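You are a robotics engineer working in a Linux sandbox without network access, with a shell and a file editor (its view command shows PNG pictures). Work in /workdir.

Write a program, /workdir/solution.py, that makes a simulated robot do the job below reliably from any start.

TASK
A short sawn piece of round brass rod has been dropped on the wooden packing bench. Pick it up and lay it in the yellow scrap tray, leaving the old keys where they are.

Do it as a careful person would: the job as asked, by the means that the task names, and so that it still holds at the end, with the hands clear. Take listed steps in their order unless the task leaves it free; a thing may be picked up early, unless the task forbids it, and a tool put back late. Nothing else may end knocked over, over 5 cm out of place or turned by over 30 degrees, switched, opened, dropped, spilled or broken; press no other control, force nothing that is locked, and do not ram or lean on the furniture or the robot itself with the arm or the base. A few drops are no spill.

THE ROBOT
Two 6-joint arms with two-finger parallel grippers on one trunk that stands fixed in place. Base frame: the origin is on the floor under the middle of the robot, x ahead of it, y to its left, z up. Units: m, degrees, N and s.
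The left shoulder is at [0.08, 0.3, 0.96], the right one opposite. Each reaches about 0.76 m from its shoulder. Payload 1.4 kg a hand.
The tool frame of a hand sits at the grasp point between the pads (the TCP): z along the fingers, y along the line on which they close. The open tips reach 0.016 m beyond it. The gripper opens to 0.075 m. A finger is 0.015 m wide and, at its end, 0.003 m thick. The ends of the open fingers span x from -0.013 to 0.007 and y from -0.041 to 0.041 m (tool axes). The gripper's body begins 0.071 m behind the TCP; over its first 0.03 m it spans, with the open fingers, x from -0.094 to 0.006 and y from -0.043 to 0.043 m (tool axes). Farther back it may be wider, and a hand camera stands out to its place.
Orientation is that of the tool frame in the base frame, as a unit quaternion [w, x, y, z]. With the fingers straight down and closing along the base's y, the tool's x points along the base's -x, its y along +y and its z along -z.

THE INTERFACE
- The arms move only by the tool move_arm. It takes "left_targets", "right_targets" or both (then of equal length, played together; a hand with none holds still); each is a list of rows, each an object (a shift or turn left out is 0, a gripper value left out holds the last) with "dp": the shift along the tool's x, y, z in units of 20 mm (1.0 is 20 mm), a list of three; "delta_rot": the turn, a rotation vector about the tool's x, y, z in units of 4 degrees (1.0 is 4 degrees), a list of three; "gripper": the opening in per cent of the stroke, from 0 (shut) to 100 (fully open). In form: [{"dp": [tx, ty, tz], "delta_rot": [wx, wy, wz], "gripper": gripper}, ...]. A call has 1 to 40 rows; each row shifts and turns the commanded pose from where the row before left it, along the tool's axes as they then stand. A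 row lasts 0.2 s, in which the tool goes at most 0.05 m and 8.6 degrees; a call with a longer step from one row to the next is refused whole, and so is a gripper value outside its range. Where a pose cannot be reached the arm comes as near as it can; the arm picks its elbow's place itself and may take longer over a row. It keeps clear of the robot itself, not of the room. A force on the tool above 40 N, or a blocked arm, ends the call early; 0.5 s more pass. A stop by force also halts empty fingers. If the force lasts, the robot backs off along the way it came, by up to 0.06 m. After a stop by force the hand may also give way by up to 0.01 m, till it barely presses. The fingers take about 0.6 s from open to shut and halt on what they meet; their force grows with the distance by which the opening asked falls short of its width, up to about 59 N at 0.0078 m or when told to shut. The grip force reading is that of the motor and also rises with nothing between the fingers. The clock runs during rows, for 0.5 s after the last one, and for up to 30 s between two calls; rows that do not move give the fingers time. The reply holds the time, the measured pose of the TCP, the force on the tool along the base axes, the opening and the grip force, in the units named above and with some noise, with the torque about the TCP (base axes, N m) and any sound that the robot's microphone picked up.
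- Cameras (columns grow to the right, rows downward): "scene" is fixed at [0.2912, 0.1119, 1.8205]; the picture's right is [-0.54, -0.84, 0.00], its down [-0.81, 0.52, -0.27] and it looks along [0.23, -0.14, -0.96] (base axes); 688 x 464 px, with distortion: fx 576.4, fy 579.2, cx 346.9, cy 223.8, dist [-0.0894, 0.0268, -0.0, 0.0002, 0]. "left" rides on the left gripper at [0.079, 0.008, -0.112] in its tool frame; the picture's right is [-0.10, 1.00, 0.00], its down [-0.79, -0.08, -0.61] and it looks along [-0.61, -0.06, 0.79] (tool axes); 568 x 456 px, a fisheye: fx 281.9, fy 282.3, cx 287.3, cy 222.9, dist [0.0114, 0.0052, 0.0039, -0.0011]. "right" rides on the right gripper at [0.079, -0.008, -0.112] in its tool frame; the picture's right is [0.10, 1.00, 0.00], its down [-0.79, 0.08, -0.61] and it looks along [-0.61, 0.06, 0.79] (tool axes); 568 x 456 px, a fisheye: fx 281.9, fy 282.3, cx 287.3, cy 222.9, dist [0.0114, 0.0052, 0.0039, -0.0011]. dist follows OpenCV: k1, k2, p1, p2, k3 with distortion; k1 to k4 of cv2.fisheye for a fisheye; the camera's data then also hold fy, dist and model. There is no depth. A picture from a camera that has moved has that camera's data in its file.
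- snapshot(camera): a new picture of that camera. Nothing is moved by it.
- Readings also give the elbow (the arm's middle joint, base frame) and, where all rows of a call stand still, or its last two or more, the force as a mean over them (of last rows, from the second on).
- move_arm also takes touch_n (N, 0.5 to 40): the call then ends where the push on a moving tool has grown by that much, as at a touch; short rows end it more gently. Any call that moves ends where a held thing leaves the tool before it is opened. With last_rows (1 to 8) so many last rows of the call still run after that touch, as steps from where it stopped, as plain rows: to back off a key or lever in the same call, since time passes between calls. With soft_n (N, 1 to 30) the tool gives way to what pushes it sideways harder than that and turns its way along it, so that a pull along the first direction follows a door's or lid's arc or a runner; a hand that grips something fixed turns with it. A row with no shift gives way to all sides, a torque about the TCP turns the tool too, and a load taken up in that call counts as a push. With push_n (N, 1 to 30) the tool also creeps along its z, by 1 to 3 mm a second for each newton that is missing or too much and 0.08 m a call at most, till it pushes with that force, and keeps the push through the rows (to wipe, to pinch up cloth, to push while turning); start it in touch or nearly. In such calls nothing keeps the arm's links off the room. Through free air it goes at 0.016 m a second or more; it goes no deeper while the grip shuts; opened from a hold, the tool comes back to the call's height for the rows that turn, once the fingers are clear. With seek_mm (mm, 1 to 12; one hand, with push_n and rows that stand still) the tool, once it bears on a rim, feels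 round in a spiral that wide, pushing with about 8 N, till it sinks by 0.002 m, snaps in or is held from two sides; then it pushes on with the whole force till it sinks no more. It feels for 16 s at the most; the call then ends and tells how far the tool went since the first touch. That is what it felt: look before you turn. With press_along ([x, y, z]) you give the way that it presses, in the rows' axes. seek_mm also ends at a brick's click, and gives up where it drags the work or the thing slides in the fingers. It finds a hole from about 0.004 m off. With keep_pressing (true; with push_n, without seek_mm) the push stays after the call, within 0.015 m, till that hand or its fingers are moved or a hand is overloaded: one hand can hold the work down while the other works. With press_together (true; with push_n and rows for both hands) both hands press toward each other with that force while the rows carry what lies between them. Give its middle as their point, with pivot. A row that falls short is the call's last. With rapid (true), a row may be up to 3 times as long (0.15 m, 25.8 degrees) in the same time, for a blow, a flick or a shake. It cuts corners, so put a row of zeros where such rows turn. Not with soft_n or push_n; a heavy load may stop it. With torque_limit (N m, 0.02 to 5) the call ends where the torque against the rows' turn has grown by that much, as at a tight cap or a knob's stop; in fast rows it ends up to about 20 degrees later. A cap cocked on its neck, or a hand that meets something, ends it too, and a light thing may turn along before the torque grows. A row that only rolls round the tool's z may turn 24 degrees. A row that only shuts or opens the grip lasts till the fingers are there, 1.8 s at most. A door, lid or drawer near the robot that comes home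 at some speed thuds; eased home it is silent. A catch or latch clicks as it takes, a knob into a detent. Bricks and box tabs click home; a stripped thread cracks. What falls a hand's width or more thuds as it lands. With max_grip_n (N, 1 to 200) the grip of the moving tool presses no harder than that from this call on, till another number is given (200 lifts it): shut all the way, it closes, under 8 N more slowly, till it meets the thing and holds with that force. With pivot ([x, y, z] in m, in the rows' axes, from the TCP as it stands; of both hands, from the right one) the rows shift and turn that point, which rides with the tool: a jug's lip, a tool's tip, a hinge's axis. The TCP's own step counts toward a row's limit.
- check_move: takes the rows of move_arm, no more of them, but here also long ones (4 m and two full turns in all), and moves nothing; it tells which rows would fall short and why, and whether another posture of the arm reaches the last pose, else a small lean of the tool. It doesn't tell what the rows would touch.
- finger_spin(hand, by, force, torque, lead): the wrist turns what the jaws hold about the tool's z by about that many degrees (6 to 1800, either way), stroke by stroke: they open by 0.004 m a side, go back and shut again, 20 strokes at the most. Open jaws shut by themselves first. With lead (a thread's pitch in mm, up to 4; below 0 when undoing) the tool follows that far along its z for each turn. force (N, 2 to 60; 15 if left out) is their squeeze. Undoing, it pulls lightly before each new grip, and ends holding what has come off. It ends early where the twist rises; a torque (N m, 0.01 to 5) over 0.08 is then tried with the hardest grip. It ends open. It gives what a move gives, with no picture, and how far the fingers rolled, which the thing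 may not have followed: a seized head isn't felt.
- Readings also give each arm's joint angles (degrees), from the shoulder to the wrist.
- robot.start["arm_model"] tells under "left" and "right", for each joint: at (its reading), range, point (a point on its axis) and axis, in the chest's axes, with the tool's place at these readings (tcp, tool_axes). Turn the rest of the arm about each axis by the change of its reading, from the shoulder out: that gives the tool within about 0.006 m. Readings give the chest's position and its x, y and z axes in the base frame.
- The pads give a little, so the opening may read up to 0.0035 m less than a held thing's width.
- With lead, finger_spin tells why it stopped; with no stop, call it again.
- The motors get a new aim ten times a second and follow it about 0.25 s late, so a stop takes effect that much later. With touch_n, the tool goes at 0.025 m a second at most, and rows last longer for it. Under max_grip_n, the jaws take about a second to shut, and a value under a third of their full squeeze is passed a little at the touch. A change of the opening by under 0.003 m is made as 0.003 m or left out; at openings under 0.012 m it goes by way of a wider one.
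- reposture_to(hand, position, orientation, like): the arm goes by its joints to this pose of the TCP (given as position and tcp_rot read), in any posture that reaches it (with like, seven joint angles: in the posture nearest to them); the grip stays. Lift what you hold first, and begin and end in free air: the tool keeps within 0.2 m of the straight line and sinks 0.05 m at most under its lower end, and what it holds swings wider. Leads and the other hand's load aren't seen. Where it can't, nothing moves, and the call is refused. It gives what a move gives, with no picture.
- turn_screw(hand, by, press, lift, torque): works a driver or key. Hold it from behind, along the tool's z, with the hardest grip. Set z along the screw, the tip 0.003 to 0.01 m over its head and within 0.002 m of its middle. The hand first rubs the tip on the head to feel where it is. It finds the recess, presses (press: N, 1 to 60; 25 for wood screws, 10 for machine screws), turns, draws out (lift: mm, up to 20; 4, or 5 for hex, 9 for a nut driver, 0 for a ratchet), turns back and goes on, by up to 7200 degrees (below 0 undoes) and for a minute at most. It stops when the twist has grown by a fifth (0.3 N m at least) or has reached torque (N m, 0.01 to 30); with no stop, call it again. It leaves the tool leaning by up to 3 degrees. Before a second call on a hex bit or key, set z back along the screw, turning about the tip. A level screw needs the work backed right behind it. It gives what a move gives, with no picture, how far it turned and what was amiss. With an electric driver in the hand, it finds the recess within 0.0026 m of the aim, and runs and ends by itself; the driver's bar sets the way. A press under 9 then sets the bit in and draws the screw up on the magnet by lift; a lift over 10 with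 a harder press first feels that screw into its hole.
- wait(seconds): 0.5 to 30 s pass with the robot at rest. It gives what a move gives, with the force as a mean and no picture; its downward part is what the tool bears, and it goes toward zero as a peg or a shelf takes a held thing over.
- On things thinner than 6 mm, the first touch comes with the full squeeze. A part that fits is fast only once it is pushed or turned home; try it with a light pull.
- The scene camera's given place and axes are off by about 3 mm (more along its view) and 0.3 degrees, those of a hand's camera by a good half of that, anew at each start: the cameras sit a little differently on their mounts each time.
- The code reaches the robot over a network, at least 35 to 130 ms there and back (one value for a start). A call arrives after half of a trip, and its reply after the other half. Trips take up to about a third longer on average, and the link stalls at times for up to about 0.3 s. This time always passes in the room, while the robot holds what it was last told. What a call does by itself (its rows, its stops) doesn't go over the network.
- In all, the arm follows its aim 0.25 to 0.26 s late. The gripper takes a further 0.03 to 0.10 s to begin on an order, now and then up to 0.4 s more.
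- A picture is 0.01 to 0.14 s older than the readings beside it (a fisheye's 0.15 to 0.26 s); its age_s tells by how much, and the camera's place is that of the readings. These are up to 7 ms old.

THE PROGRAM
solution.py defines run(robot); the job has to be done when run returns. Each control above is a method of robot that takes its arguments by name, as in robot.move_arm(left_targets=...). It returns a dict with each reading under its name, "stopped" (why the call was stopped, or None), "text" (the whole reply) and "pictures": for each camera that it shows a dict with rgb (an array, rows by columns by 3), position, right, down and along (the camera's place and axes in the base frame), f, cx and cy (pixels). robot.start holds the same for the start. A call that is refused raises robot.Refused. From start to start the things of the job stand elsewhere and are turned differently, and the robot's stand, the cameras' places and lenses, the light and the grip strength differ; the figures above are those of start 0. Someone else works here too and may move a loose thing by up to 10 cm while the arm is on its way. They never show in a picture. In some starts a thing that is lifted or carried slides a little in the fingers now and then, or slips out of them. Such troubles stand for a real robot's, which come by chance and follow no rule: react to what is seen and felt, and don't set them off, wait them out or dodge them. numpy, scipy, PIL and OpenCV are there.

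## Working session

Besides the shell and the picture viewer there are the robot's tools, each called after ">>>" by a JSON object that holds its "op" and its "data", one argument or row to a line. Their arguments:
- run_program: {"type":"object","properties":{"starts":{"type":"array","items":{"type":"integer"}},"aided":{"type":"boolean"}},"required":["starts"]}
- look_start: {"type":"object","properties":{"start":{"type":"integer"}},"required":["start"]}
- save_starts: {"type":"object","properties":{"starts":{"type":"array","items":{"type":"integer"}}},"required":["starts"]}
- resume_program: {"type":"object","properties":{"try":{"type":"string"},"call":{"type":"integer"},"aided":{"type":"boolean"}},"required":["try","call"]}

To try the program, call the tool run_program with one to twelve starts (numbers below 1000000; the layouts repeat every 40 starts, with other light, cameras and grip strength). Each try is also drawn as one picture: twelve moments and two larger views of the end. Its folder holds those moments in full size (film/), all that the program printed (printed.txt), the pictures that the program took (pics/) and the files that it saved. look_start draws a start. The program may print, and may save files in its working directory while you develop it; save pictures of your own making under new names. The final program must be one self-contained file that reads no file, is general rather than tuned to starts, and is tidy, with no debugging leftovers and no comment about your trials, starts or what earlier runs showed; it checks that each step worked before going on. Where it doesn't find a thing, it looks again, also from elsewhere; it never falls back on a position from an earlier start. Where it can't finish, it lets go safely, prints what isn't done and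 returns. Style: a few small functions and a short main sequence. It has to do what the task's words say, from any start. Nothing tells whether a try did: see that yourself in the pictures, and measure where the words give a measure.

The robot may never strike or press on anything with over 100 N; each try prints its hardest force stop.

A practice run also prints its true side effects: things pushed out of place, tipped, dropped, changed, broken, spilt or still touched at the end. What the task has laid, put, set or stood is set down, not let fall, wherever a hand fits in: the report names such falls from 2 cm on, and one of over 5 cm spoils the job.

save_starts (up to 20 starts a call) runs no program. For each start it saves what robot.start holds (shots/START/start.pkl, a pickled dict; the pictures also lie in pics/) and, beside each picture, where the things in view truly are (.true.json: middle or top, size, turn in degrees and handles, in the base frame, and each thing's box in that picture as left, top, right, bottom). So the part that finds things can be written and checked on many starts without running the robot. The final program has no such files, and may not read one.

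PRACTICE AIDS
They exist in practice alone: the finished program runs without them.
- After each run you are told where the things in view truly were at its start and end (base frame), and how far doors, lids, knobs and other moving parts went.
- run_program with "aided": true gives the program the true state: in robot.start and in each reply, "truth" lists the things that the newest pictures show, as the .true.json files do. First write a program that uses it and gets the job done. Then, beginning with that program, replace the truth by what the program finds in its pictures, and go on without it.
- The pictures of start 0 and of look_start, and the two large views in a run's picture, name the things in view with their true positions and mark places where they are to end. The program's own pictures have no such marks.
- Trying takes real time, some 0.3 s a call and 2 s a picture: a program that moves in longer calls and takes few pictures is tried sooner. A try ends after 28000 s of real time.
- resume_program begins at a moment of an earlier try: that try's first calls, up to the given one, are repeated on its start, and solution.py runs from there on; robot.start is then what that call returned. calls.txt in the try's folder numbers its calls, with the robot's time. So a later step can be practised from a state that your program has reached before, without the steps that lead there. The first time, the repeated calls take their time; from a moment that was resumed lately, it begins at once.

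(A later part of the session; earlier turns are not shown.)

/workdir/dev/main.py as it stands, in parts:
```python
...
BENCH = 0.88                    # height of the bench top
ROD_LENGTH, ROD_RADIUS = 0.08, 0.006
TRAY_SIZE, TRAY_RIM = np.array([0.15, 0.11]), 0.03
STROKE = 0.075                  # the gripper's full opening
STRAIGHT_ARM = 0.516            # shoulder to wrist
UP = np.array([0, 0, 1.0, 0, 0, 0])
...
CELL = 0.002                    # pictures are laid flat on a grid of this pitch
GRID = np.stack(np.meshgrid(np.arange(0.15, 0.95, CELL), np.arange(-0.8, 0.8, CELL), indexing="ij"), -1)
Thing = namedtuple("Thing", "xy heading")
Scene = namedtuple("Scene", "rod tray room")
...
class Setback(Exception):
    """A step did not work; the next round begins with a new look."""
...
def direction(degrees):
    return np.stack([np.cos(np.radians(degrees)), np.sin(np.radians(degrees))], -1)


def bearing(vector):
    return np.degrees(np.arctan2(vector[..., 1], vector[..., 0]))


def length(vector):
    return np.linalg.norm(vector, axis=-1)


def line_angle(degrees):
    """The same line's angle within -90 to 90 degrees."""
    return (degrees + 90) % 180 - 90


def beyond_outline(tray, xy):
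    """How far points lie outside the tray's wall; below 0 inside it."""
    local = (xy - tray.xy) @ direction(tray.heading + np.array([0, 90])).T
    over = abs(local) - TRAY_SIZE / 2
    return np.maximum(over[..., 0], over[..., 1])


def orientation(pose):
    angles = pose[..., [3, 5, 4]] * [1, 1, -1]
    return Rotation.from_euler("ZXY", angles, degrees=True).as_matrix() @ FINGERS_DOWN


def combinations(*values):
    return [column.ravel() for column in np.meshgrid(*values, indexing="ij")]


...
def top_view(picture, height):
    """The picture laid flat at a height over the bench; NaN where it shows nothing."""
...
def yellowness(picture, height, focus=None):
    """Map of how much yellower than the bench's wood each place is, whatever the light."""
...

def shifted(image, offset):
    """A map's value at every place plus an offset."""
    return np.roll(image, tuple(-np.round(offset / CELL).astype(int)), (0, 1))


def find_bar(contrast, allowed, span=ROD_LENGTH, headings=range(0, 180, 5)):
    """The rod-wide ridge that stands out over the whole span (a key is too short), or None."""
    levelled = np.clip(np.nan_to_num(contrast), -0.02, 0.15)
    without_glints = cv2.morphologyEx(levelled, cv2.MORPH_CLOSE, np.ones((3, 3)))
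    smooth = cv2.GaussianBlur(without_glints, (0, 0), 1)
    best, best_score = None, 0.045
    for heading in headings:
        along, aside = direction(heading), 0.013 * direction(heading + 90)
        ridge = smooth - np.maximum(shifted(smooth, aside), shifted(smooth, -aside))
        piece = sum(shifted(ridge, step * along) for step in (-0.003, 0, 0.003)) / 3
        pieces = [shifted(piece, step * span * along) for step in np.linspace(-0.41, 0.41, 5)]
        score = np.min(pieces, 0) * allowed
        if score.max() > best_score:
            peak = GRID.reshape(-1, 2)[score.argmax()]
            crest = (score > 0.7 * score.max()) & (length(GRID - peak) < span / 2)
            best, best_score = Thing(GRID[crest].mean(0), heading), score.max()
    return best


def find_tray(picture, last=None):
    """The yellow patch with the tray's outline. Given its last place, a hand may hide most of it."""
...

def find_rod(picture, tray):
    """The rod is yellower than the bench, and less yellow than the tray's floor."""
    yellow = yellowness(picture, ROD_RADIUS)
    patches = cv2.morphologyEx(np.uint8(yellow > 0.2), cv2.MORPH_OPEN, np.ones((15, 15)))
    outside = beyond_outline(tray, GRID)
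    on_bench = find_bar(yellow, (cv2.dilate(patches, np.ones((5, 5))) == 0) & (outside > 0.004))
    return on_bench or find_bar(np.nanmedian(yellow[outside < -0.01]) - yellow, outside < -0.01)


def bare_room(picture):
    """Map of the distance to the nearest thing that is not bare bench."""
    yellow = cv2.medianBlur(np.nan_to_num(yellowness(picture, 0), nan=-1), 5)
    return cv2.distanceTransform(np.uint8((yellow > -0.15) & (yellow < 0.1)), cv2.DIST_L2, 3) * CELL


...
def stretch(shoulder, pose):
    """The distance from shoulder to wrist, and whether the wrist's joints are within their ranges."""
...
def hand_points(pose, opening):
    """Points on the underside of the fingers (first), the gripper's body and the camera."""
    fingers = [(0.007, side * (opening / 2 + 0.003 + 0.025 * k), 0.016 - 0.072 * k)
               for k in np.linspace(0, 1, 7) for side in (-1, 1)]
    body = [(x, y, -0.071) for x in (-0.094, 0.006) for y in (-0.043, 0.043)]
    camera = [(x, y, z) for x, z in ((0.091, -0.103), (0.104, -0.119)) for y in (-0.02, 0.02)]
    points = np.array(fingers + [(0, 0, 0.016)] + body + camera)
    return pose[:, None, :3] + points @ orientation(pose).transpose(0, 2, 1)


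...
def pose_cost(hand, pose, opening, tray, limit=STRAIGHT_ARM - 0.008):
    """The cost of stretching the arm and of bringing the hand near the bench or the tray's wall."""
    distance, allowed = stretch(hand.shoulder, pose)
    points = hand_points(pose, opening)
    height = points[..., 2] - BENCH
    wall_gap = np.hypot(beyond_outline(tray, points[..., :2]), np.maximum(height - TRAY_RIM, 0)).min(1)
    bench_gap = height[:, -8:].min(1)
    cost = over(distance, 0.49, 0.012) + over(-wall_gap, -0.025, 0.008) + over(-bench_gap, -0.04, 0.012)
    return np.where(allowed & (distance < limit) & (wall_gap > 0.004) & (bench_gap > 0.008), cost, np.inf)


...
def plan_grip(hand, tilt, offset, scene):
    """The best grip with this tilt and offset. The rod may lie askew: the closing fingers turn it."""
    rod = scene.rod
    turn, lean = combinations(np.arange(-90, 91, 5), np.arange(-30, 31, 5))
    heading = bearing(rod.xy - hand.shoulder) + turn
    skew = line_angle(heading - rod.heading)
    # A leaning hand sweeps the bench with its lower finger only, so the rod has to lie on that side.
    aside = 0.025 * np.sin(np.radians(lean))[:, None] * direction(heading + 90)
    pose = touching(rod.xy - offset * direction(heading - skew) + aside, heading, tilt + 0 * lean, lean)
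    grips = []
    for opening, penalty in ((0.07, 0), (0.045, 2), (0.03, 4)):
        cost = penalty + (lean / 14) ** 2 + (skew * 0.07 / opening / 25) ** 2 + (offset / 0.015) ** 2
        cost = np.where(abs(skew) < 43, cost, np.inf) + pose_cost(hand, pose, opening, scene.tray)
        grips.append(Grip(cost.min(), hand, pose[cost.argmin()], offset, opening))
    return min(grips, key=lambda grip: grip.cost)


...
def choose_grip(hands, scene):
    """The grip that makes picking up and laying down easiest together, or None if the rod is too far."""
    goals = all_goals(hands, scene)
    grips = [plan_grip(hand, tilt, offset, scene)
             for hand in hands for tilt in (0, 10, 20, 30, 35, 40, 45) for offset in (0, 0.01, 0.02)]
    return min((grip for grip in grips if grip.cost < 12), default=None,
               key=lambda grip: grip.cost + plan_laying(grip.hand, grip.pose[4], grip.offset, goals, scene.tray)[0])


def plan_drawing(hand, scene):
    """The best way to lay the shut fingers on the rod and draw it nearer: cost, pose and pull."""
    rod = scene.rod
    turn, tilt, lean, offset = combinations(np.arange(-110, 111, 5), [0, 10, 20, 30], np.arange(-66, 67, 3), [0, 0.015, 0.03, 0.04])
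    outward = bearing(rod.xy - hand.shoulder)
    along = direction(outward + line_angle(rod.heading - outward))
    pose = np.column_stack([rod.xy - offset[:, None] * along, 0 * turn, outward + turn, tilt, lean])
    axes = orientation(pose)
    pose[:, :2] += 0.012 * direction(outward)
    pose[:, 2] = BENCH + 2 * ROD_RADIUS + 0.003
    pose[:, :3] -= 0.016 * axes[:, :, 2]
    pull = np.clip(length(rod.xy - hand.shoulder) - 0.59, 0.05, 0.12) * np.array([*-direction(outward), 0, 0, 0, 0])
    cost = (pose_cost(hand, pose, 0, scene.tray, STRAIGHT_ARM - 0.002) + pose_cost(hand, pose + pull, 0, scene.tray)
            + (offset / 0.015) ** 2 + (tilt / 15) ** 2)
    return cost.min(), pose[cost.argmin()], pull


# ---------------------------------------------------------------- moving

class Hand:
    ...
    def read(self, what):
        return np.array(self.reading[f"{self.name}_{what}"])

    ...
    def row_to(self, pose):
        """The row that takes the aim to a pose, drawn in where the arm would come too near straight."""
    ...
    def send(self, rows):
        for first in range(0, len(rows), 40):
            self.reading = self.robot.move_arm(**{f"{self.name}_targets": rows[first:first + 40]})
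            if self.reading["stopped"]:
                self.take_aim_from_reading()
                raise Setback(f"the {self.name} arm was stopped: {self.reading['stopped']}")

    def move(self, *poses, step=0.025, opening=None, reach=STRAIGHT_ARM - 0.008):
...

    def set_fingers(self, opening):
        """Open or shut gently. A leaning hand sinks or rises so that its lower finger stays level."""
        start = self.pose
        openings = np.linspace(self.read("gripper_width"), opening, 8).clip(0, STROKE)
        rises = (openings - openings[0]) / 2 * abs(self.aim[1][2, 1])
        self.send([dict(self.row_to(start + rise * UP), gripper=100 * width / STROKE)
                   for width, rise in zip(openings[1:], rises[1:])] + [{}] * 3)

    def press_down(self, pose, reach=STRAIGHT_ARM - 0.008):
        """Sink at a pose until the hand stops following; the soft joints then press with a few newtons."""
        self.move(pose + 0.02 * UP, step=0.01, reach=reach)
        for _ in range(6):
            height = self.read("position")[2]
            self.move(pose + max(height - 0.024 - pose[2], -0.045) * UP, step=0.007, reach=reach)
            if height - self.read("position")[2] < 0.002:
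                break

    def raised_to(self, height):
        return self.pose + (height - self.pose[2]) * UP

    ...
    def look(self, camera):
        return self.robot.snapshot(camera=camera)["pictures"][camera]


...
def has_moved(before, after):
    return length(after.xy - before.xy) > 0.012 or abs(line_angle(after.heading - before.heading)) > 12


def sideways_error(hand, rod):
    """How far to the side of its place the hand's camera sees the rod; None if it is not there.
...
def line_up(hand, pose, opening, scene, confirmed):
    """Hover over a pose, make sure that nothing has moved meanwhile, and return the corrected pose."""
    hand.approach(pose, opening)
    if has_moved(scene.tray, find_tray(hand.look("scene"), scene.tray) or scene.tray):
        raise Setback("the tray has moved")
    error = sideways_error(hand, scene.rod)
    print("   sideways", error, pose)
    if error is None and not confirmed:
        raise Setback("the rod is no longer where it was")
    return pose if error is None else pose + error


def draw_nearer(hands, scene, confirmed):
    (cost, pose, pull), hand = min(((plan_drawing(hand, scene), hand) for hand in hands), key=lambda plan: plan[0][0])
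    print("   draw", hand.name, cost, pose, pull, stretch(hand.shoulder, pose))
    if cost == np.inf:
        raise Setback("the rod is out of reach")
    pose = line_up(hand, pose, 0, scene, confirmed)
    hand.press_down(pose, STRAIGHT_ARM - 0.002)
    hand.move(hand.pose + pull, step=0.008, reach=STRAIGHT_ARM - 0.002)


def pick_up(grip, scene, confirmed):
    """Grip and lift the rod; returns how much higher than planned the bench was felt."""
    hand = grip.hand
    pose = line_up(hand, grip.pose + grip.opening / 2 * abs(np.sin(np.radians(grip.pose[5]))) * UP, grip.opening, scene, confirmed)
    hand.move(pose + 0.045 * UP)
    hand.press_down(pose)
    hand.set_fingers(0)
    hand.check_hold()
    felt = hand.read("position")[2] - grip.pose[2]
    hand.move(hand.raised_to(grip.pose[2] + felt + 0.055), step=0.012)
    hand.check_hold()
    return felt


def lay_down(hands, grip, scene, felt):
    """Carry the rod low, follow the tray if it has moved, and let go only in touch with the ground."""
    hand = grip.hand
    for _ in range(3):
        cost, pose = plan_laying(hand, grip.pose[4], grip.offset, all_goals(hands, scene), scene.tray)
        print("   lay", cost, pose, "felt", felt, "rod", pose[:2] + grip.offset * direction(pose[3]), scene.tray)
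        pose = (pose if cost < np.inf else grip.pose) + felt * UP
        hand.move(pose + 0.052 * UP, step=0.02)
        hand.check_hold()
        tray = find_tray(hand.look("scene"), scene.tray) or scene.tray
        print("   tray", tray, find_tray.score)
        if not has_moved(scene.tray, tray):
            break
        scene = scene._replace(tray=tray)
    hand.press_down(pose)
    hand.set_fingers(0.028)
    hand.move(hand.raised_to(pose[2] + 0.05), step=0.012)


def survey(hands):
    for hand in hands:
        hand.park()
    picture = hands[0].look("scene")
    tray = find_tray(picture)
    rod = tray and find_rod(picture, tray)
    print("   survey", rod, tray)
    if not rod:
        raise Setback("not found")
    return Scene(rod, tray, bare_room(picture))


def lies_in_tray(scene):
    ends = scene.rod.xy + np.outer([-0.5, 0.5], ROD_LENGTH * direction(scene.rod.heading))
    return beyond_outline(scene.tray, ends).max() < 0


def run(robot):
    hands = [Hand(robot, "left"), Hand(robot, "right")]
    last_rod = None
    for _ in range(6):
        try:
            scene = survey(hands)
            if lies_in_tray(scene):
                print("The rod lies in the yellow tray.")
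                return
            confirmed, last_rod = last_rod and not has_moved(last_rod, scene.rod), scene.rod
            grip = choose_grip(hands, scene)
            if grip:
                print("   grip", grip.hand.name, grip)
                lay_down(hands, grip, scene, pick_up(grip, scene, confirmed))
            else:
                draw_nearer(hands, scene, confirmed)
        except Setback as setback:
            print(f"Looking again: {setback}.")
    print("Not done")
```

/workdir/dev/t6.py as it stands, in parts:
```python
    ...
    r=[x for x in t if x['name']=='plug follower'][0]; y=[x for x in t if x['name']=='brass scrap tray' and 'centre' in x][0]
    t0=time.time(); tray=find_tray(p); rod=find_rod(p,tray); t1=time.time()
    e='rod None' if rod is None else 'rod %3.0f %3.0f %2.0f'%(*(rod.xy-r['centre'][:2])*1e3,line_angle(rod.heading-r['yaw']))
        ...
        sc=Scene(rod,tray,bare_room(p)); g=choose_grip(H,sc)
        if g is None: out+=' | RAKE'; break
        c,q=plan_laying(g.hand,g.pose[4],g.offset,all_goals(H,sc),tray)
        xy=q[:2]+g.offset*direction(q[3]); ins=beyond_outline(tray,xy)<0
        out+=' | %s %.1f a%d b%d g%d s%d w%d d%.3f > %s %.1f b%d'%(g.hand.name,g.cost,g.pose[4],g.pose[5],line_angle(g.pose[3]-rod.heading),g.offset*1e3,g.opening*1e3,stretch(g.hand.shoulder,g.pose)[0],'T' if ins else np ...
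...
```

View /workdir/pics/a.png

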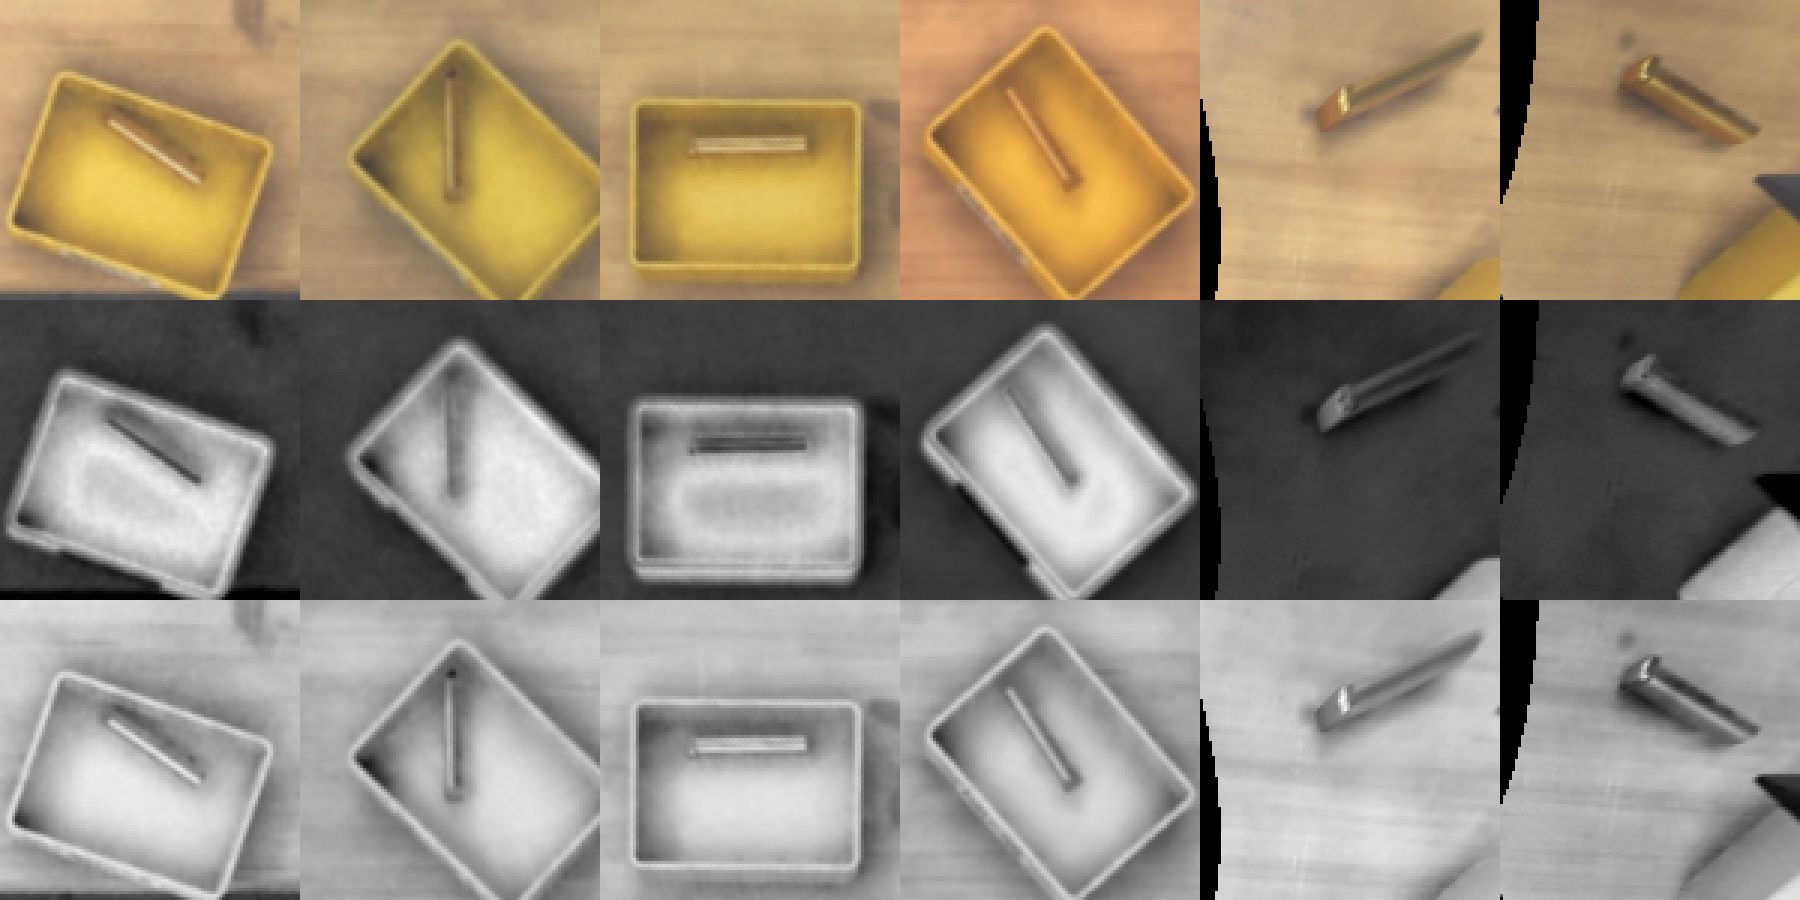

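```bash
cd /workdir && python3 - <<'E'
s=open('dev/main.py').read()
def rep(a,b):
    global s
    assert s.count(a)==1,(s.count(a),a)
    s=s.replace(a,b)
rep('''def shifted(image, offset):''','''def standing_out(picture, height, reach):
    """Map of how much each place differs from its surroundings, in any colour."""
    shades = np.uint8(45 * np.log(np.nan_to_num(top_view(picture, height)) + 8))
    return cv2.absdiff(shades, cv2.medianBlur(shades, 2 * round(reach / CELL) + 1)).max(-1) / np.float32(45)


def shifted(image, offset):''')
rep('''    return best


def find_tray''','''    find_bar.score = best_score
    return best


def find_tray''')
rep('''    """The rod is yellower than the bench, and less yellow than the tray's floor."""''','''    """On the bench the rod shows by its colour; in the tray it is the only thing on a smooth floor."""''')
rep('''find_bar(np.nanmedian(yellow[outside < -0.01]) - yellow, outside < -0.01)''','''find_bar(standing_out(picture, TRAY_RIM, 0.016) * (outside < -0.007), outside < -0.01, 0.06)''')
rep('''    camera = [(x, y, z) for x, z in ((0.091, -0.103), (0.104, -0.119)) for y in (-0.02, 0.02)]''','''    camera = [(x, y, z) for x, z in ((0.05, -0.1), (0.091, -0.103), (0.104, -0.119)) for y in (-0.02, 0.02)]''')
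rep('''    wall_gap = np.hypot(beyond_outline(tray, points[..., :2]), np.maximum(height - TRAY_RIM, 0)).min(1)
    bench_gap = height[:, -8:].min(1)
''','''    outside = beyond_outline(tray, points[..., :2])
    outside[:, -10:] = np.maximum(outside[:, -10:], 0)      # only the fingers may dip into the tray
    wall_gap = np.hypot(outside, np.maximum(height - TRAY_RIM, 0)).min(1)
    bench_gap = height[:, -10:].min(1)
''')
rep('''    grips = []
''','''    # The upper fingertip must still reach down beside the rod, which lies the wider the more it is askew.
    width = 2 * ROD_RADIUS * (1 + abs(np.sin(np.radians(skew)))) / np.maximum(np.cos(np.radians(skew)), 0.1)
    upper_tip = (width + 0.003) * abs(np.sin(np.radians(lean)))
    grips = []
''')
rep('''penalty + (lean / 14) ** 2 + (skew''','''penalty + (upper_tip / 0.003) ** 2 + (skew''')
rep('''np.where(abs(skew) < 43, cost, np.inf)''','''np.where((abs(skew) < 46) & (upper_tip < 0.0062), cost, np.inf)''')
rep("np.arange(-30, 31, 5))\n    heading = bearing(rod.xy","np.arange(-20, 21, 4))\n    heading = bearing(rod.xy")
rep("if grip.cost < 12)","if grip.cost < 10)")
a=s.index("def plan_drawing"); b=s.index("# ---------------------------------------------------------------- moving")
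s=s[:a]+'''def plan_drawing(hand, scene):
    """The best way to lay the shut fingers over the rod and draw it nearer: cost, pose and pull."""
    rod = scene.rod
    turn, tilt, lean, offset, overlap = combinations(
        np.arange(-100, 101, 10), [0, 15, 30, 45], np.arange(-66, 67, 3), [0, 0.02, 0.04], [0.012, 0.02, 0.03])
    outward = bearing(rod.xy - hand.shoulder)
    along = direction(outward + line_angle(rod.heading - outward))
    pose = np.column_stack([rod.xy - offset[:, None] * along, BENCH + 0.012 + 0 * turn, outward + turn, tilt, lean])
    fingers = orientation(pose)[:, :, 2]
    pose[:, :2] += overlap[:, None] * direction(bearing(fingers))
    pose[:, :3] -= 0.016 * fingers
    pull = np.clip(length(rod.xy - hand.shoulder) - 0.56, 0.06, 0.12) * np.array([*-direction(outward), 0, 0, 0, 0])
    cost = (pose_cost(hand, pose, 0, scene.tray, STRAIGHT_ARM - 0.002) + pose_cost(hand, pose + pull, 0, scene.tray)
            + (offset / 0.015) ** 2 + ((0.03 - overlap) / 0.006) ** 2 + (line_angle(bearing(fingers) - outward) / 15) ** 2)
    return cost.min(), pose[cost.argmin()], pull


'''+s[b:]
a=s.index("    def set_fingers"); b=s.index("    def raised_to")
s=s[:a]+'''    def shut(self):
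        """Shut gently. A leaning hand sinks meanwhile, so that its lower finger stays on the bench."""
        start, opening = self.pose, self.read("gripper_width")
        sink = (opening / 2 - ROD_RADIUS) * abs(self.aim[1][2, 1])
        rows = [dict(self.row_to(start - part * sink * UP), gripper=100 * (1 - part) * min(opening / STROKE, 1))
                for part in np.arange(1, 8) / 8]
        self.send(rows + [{"gripper": 0}, {}])

    def let_go(self):
        for _ in range(3):
            self.send([{"gripper": 100 * 0.028 / STROKE}])
            if self.read("gripper_width") > 0.024:
                return

    def sink(self, pose, depth, reach=STRAIGHT_ARM - 0.008):
        """Go down at a pose until the hand is that far below it or stops following; returns its height over it.

        The aim never runs far ahead of the hand, so the soft joints press with a few newtons only.
        """
        self.move(pose + (0.035 - depth) * UP, step=0.01, reach=reach)
        before = np.inf
        while -depth + 0.002 < (height := self.read("position")[2] - pose[2]) < before - 0.002:
            aim = max(height - 0.022, self.pose[2] - pose[2] - (height + depth) - 0.002)
            self.move(pose + aim * UP, step=0.007, reach=reach)
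            if aim == height - 0.022:
                before = height
        return height

    def rise(self, height):
        """Go up a little too far and back, which leaves the joints' friction no slack downward."""
        self.move(self.raised_to(height + 0.018), self.raised_to(height), step=0.012)

'''+s[b:]
rep("    hand.press_down(pose, STRAIGHT_ARM - 0.002)","    hand.sink(pose, 0.025, STRAIGHT_ARM - 0.002)")
rep("self.move(pose + (0.035 - depth) * UP, step=0.01, reach=reach)","self.move(pose + 0.02 * UP, step=0.01, reach=reach)")
rep('''    hand.move(pose + 0.045 * UP)
    hand.press_down(pose)
    hand.set_fingers(0)
''','''    hand.move(pose + 0.045 * UP)
    hand.sink(pose, 0.025)
    hand.shut()
''')
rep("    hand.move(hand.raised_to(grip.pose[2] + felt + 0.055), step=0.012)","    hand.rise(grip.pose[2] + felt + 0.052)")
rep('''    hand.press_down(pose)
    hand.set_fingers(0.028)
    hand.move(hand.raised_to(pose[2] + 0.05), step=0.012)''','''    print("   height", hand.sink(pose, 0))
    hand.let_go()
    hand.rise(pose[2] + 0.052)''')
rep('''    if has_moved(scene.tray, find_tray(hand.look("scene"), scene.tray) or scene.tray):
        raise Setback("the tray has moved")
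    error = sideways_error(hand, scene.rod)
    print("   sideways", error, pose)
    if error is None and not confirmed:
''','''    error = sideways_error(hand, scene.rod)
    print("   sideways", error, find_bar.score, pose)
    picture = hand.look("scene")
    if has_moved(scene.tray, find_tray(picture, scene.tray) or scene.tray):
        raise Setback("the tray has moved")
    if not confirmed and (error is None or has_moved(scene.rod, find_on_bench(picture, scene.tray) or scene.rod)):
''')
a=s.index("def find_rod"); b=s.index("def bare_room")
s=s[:a]+'''def find_on_bench(picture, tray):
    """The rod outside the tray, where it shows as a yellowish bar away from the large yellow things."""
    yellow = yellowness(picture, ROD_RADIUS)
    large = cv2.morphologyEx(np.uint8(yellow > 0.2), cv2.MORPH_OPEN, np.ones((15, 15)))
    return find_bar(yellow, (cv2.dilate(large, np.ones((5, 5))) == 0) & (beyond_outline(tray, GRID) > 0.004))


def find_in_tray(picture, tray):
    """The rod within the rim, where it is the only thing on a smooth floor."""
    outside = beyond_outline(tray, GRID)
    return find_bar(standing_out(picture, TRAY_RIM, 0.016) * (outside < -0.007), outside < -0.01, 0.06)


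'''+s[b:]
rep("rod = tray and find_rod(picture, tray)","rod = tray and (find_on_bench(picture, tray) or find_in_tray(picture, tray))")
rep("beyond_outline(scene.tray, ends).max() < 0","beyond_outline(scene.tray, ends).max() < 0.004")
open('dev/main.py','w').write(s)
s=open('dev/t6.py').read()
s=s.replace("rod=find_rod(p,tray)","rod=find_on_bench(p,tray); x=find_in_tray(p,tray); fs=find_bar.score").replace("find_tray.score)","fs)")
s=s.replace("if g is None: out+=' | RAKE'; break","""if g is None:
            (c,q,pull),h=min(((plan_drawing(h,sc),h) for h in H),key=lambda x:x[0][0]); tip=q[:3]+.016*orientation(q)[:,2]
            out+=' | DRAW %s %.1f a%d b%d d%.3f tip %s'%(h.name,c,q[4],q[5],stretch(h.shoulder,q)[0],np.round((tip[:2]-rod.xy)@direction(bearing(rod.xy-h.shoulder)+np.array([0,90])).T*1e3)); rod=Thing(rod.xy+.7*pull[:2],rod.heading); continue""").replace("range(3)","range(4)")
open('dev/t6.py','w').write(s)
E
python3 dev/t6.py | cut -d' ' -f1,2- | sed 's/rod.*tray *[-0-9]* *[-0-9]* *[-0-9]*//'
cat > dev/t9.py <<'E'
import pickle,sys,glob
from main import *
for f in sorted(glob.glob('runs/009*/log.pkl')):
  for k,(t,cn,r,s) in enumerate(pickle.load(open(f,'rb'))):
    th=[x for x in r['truth'] if x['name']=='plug follower']
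    if t=='survey' and th and th[0]['centre'][2]>.888:
        p=r['pictures'][cn]; tray=find_tray(p); b=find_in_tray(p,tray)
        print(f,k,b,th[0]['centre'],th[0]['yaw'],find_bar.score,b and lies_in_tray(Scene(b,tray,0))); break
E
python3 dev/t9.py
```

```text
0  0.08  | DRAW L 3.5 a0 b51 d0.500 tip [12.  4.] | L 0.7 a40 b0 g7 s10 w70 d0.493 > T 1.9 b15 turn0 gap24 1.8 1.6
1  0.07  | R 2.3 a40 b8 g0 s10 w70 d0.503 > T 4.7 b-15 turn-20 gap28 1.6 1.0
2  0.05  | L 0.5 a20 b-8 g0 s0 w70 d0.490 > T 1.6 b30 turn-20 gap29 1.8 0.9
3  0.05  | R 6.6 a40 b8 g44 s0 w70 d0.503 > T 1.4 b15 turn0 gap24 1.7 0.8
4  0.08  | L 0.0 a30 b0 g0 s0 w70 d0.419 > T 0.0 b0 turn10 gap29 1.6 0.9
5  0.06  | DRAW L 20.3 a0 b60 d0.512 tip [-20.   3.] | L 9.7 a45 b20 g-5 s20 w70 d0.505 > [ 0.56 -0.08] 15.4 b0 | R 0.0 a35 b0 g0 s0 w70 d0.462 > T 6.9 b-30 turn-10 gap26 1.6 2.6
6  0.05  | R 2.1 a40 b4 g30 s0 w70 d0.495 > T 0.1 b0 turn0 gap25 1.8 1.3
7  0.06  | L 3.4 a45 b0 g2 s20 w70 d0.486 > T 5.0 b0 turn0 gap24 1.7 0.6
8  0.04  | L 3.3 a35 b0 g-38 s0 w70 d0.496 > T 2.4 b30 turn0 gap24 1.8 0.7
9  0.05  | DRAW L 0.0 a0 b-48 d0.482 tip [30.  0.] | L 5.0 a35 b-12 g-29 s0 w70 d0.502 > T 2.4 b-30 turn0 gap24 1.9 1.8
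10  0.05  | L 0.0 a30 b0 g1 s0 w70 d0.479 > [0.52 0.02] 6.3 b-15 | R 0.0 a30 b0 g0 s0 w70 d0.482 > T 0.0 b0 turn-10 gap29 2.0 2.4
11  0.06  | L 0.0 a20 b0 g-2 s0 w70 d0.476 > [0.5  0.02] 5.4 b-15 | R 0.0 a30 b0 g0 s0 w70 d0.470 > T 0.0 b0 turn10 gap29 2.5 2.7
12  0.07  | L 0.0 a35 b0 g-1 s0 w70 d0.491 > T 0.2 b15 turn-10 gap25 1.9 0.9
13  0.04  | DRAW L 3.0 a0 b-51 d0.495 tip [11. -2.] | L 0.2 a40 b0 g-6 s0 w70 d0.493 > [0.54 0.02] 10.2 b0 | R 0.1 a40 b0 g0 s0 w70 d0.457 > T 0.8 b15 turn0 gap24 2.0 3.4
14  0.10  | L 0.0 a35 b0 g1 s0 w70 d0.481 > T 8.6 b45 turn0 gap23 2.1 0.9
15  0.06  | L 1.4 a35 b8 g7 s10 w70 d0.496 > T 9.0 b45 turn0 gap23 2.1 0.8
16  0.06  | R 0.2 a35 b4 g5 s0 w70 d0.491 > T 0.2 b15 turn-10 gap25 1.9 1.6
17  0.05  | L 6.6 a45 b4 g44 s0 w70 d0.502 > T 1.7 b0 turn0 gap24 2.0 0.6
18  0.05  | L 2.8 a35 b-16 g-2 s10 w70 d0.496 > T 9.4 b45 turn-20 gap21 2.1 0.8
19  0.06  | R 0.9 a40 b-4 g-10 s10 w70 d0.493 > T 2.7 b-15 turn10 gap24 2.0 1.4
20  0.08  | L 0.3 a20 b0 g11 s0 w70 d0.466 > T 0.3 b15 turn10 gap31 2.0 1.4
21  0.05  | L 0.0 a20 b0 g1 s0 w70 d0.491 > T 0.0 b0 turn20 gap33 1.9 1.0
22  0.10  | R 1.6 a35 b-8 g-19 s0 w70 d0.493 > T 0.1 b0 turn-9 gap27 2.0 1.5
23  0.06  | L 2.8 a35 b12 g19 s0 w70 d0.497 > T 2.5 b30 turn0 gap24 2.1 0.9
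24  0.10  | L 0.0 a35 b0 g-1 s0 w70 d0.474 > T 8.0 b-30 turn-10 gap26 2.3 1.0
25  0.07  | L 0.4 a35 b0 g-1 s10 w70 d0.487 > T 7.0 b30 turn30 gap23 2.0 0.8
26  0.06  | L 0.0 a10 b0 g0 s0 w70 d0.475 > [0.51 0.02] 6.8 b-15 | R 0.0 a35 b0 g0 s0 w70 d0.449 > T 0.1 b0 turn-10 gap27 2.1 2.6
27  0.07  | DRAW L 1.7 a0 b-51 d0.499 tip [30.  5.] | R 2.4 a40 b0 g-18 s0 w70 d0.500 > T 0.2 b0 turn-10 gap26 1.9 2.2
28  0.07  | L 0.6 a40 b0 g7 s10 w70 d0.493 > T 1.1 b15 turn0 gap24 2.2 0.7
29  0.09  | DRAW L 1.8 a0 b-51 d0.500 tip [30.  5.] | R 5.0 a45 b0 g0 s20 w70 d0.505 > T 3.2 b0 turn0 gap24 2.1 1.9
30  0.05  | L 4.6 a40 b-20 g0 s10 w70 d0.500 > T 5.2 b-30 turn0 gap22 1.9 0.6
31  0.05  | L 7.3 a45 b4 g44 s0 w70 d0.506 > [ 0.56 -0.  ] 9.6 b0 | R 0.0 a35 b0 g0 s0 w70 d0.483 > T 0.3 b-15 turn0 gap25 2.1 1.9
32  0.10  | L 0.0 a35 b0 g0 s0 w70 d0.394 > T 0.3 b-15 turn0 gap25 2.1 1.0
33  0.05  | L 0.8 a40 b-4 g-5 s10 w70 d0.494 > T 5.2 b-30 turn0 gap22 2.0 0.7
34  0.05  | L 0.0 a35 b0 g2 s0 w70 d0.457 > T 0.0 b0 turn0 gap27 1.9 1.0
35  0.05  | R 4.5 a40 b12 g20 s10 w70 d0.503 > T 2.6 b15 turn10 gap25 1.9 1.1
36  0.08  | L 1.4 a30 b-12 g-6 s0 w70 d0.493 > T 8.9 b45 turn0 gap22 1.9 1.0
37  0.05  | L 2.9 a40 b-8 g-28 s0 w70 d0.496 > [ 0.52 -0.  ] 15.3 b0 | R 1.8 a35 b0 g0 s20 w70 d0.435 > T 7.6 b30 turn-40 gap21 1.8 2.0
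38  0.05  | R 3.8 a45 b0 g-4 s10 w70 d0.506 > T 1.8 b0 turn0 gap24 1.8 0.7
39  0.05  | L 8.4 a45 b-8 g-42 s0 w70 d0.505 > [0.5  0.03] 7.7 b0 | R 0.0 a30 b0 g0 s0 w70 d0.476 > T 0.0 b0 turn-10 gap29 1.8 1.9
runs/009_start10/log.pkl 11 Thing(xy=array([ 0.57015385, -0.10810256]), heading=35) [0.568, -0.116, 0.889] -147.0 0.09186796 True
runs/009_start14/log.pkl 4 Thing(xy=array([0.64021429, 0.00878571]), heading=0) [0.672, -0.057, 0.889] 91.0 0.08027726 True
runs/009_start2/log.pkl 4 Thing(xy=array([ 0.536, -0.103]), heading=45) [0.541, -0.097, 0.889] 55.0 0.05439691 True
runs/009_start9/log.pkl 10 Thing(xy=array([ 0.56414286, -0.01871429]), heading=5) [0.575, -0.013, 0.889] -179.0 0.07121349 True
```

```bash
cd /workdir && sed -i "s/            if t\['name'\] == 'brass scrap tray' and 'centre' in t: o += .*/            if t['name'] == 'brass scrap tray' and 'centre' in t and (t['centre'], t['yaw']) != getattr(s, 'tray', None): s.tray = (t['centre'], t['yaw']); o += ' TRAY %s y%s' % (t['centre'][:2], t['yaw'])/" dev/spy.py && sed -i "s/    finally: pickle.dump.*/    finally: pickle.dump(s.log, open('log.pkl', 'wb')); print('.\\\\n' * 1000)/" dev/spy.py && sed -i 's/print("   grip", grip.hand.name, grip)/print("   grip", grip.hand.name, round(grip.cost, 1), *grip[2:])/' dev/main.py && cat dev/main.py dev/spy.py > solution.py && tail -3 dev/spy.py
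```

```text
    s = Spy(robot)
    try: _run(s)
    finally: pickle.dump(s.log, open('log.pkl', 'wb')); print('.\n' * 1000)
```

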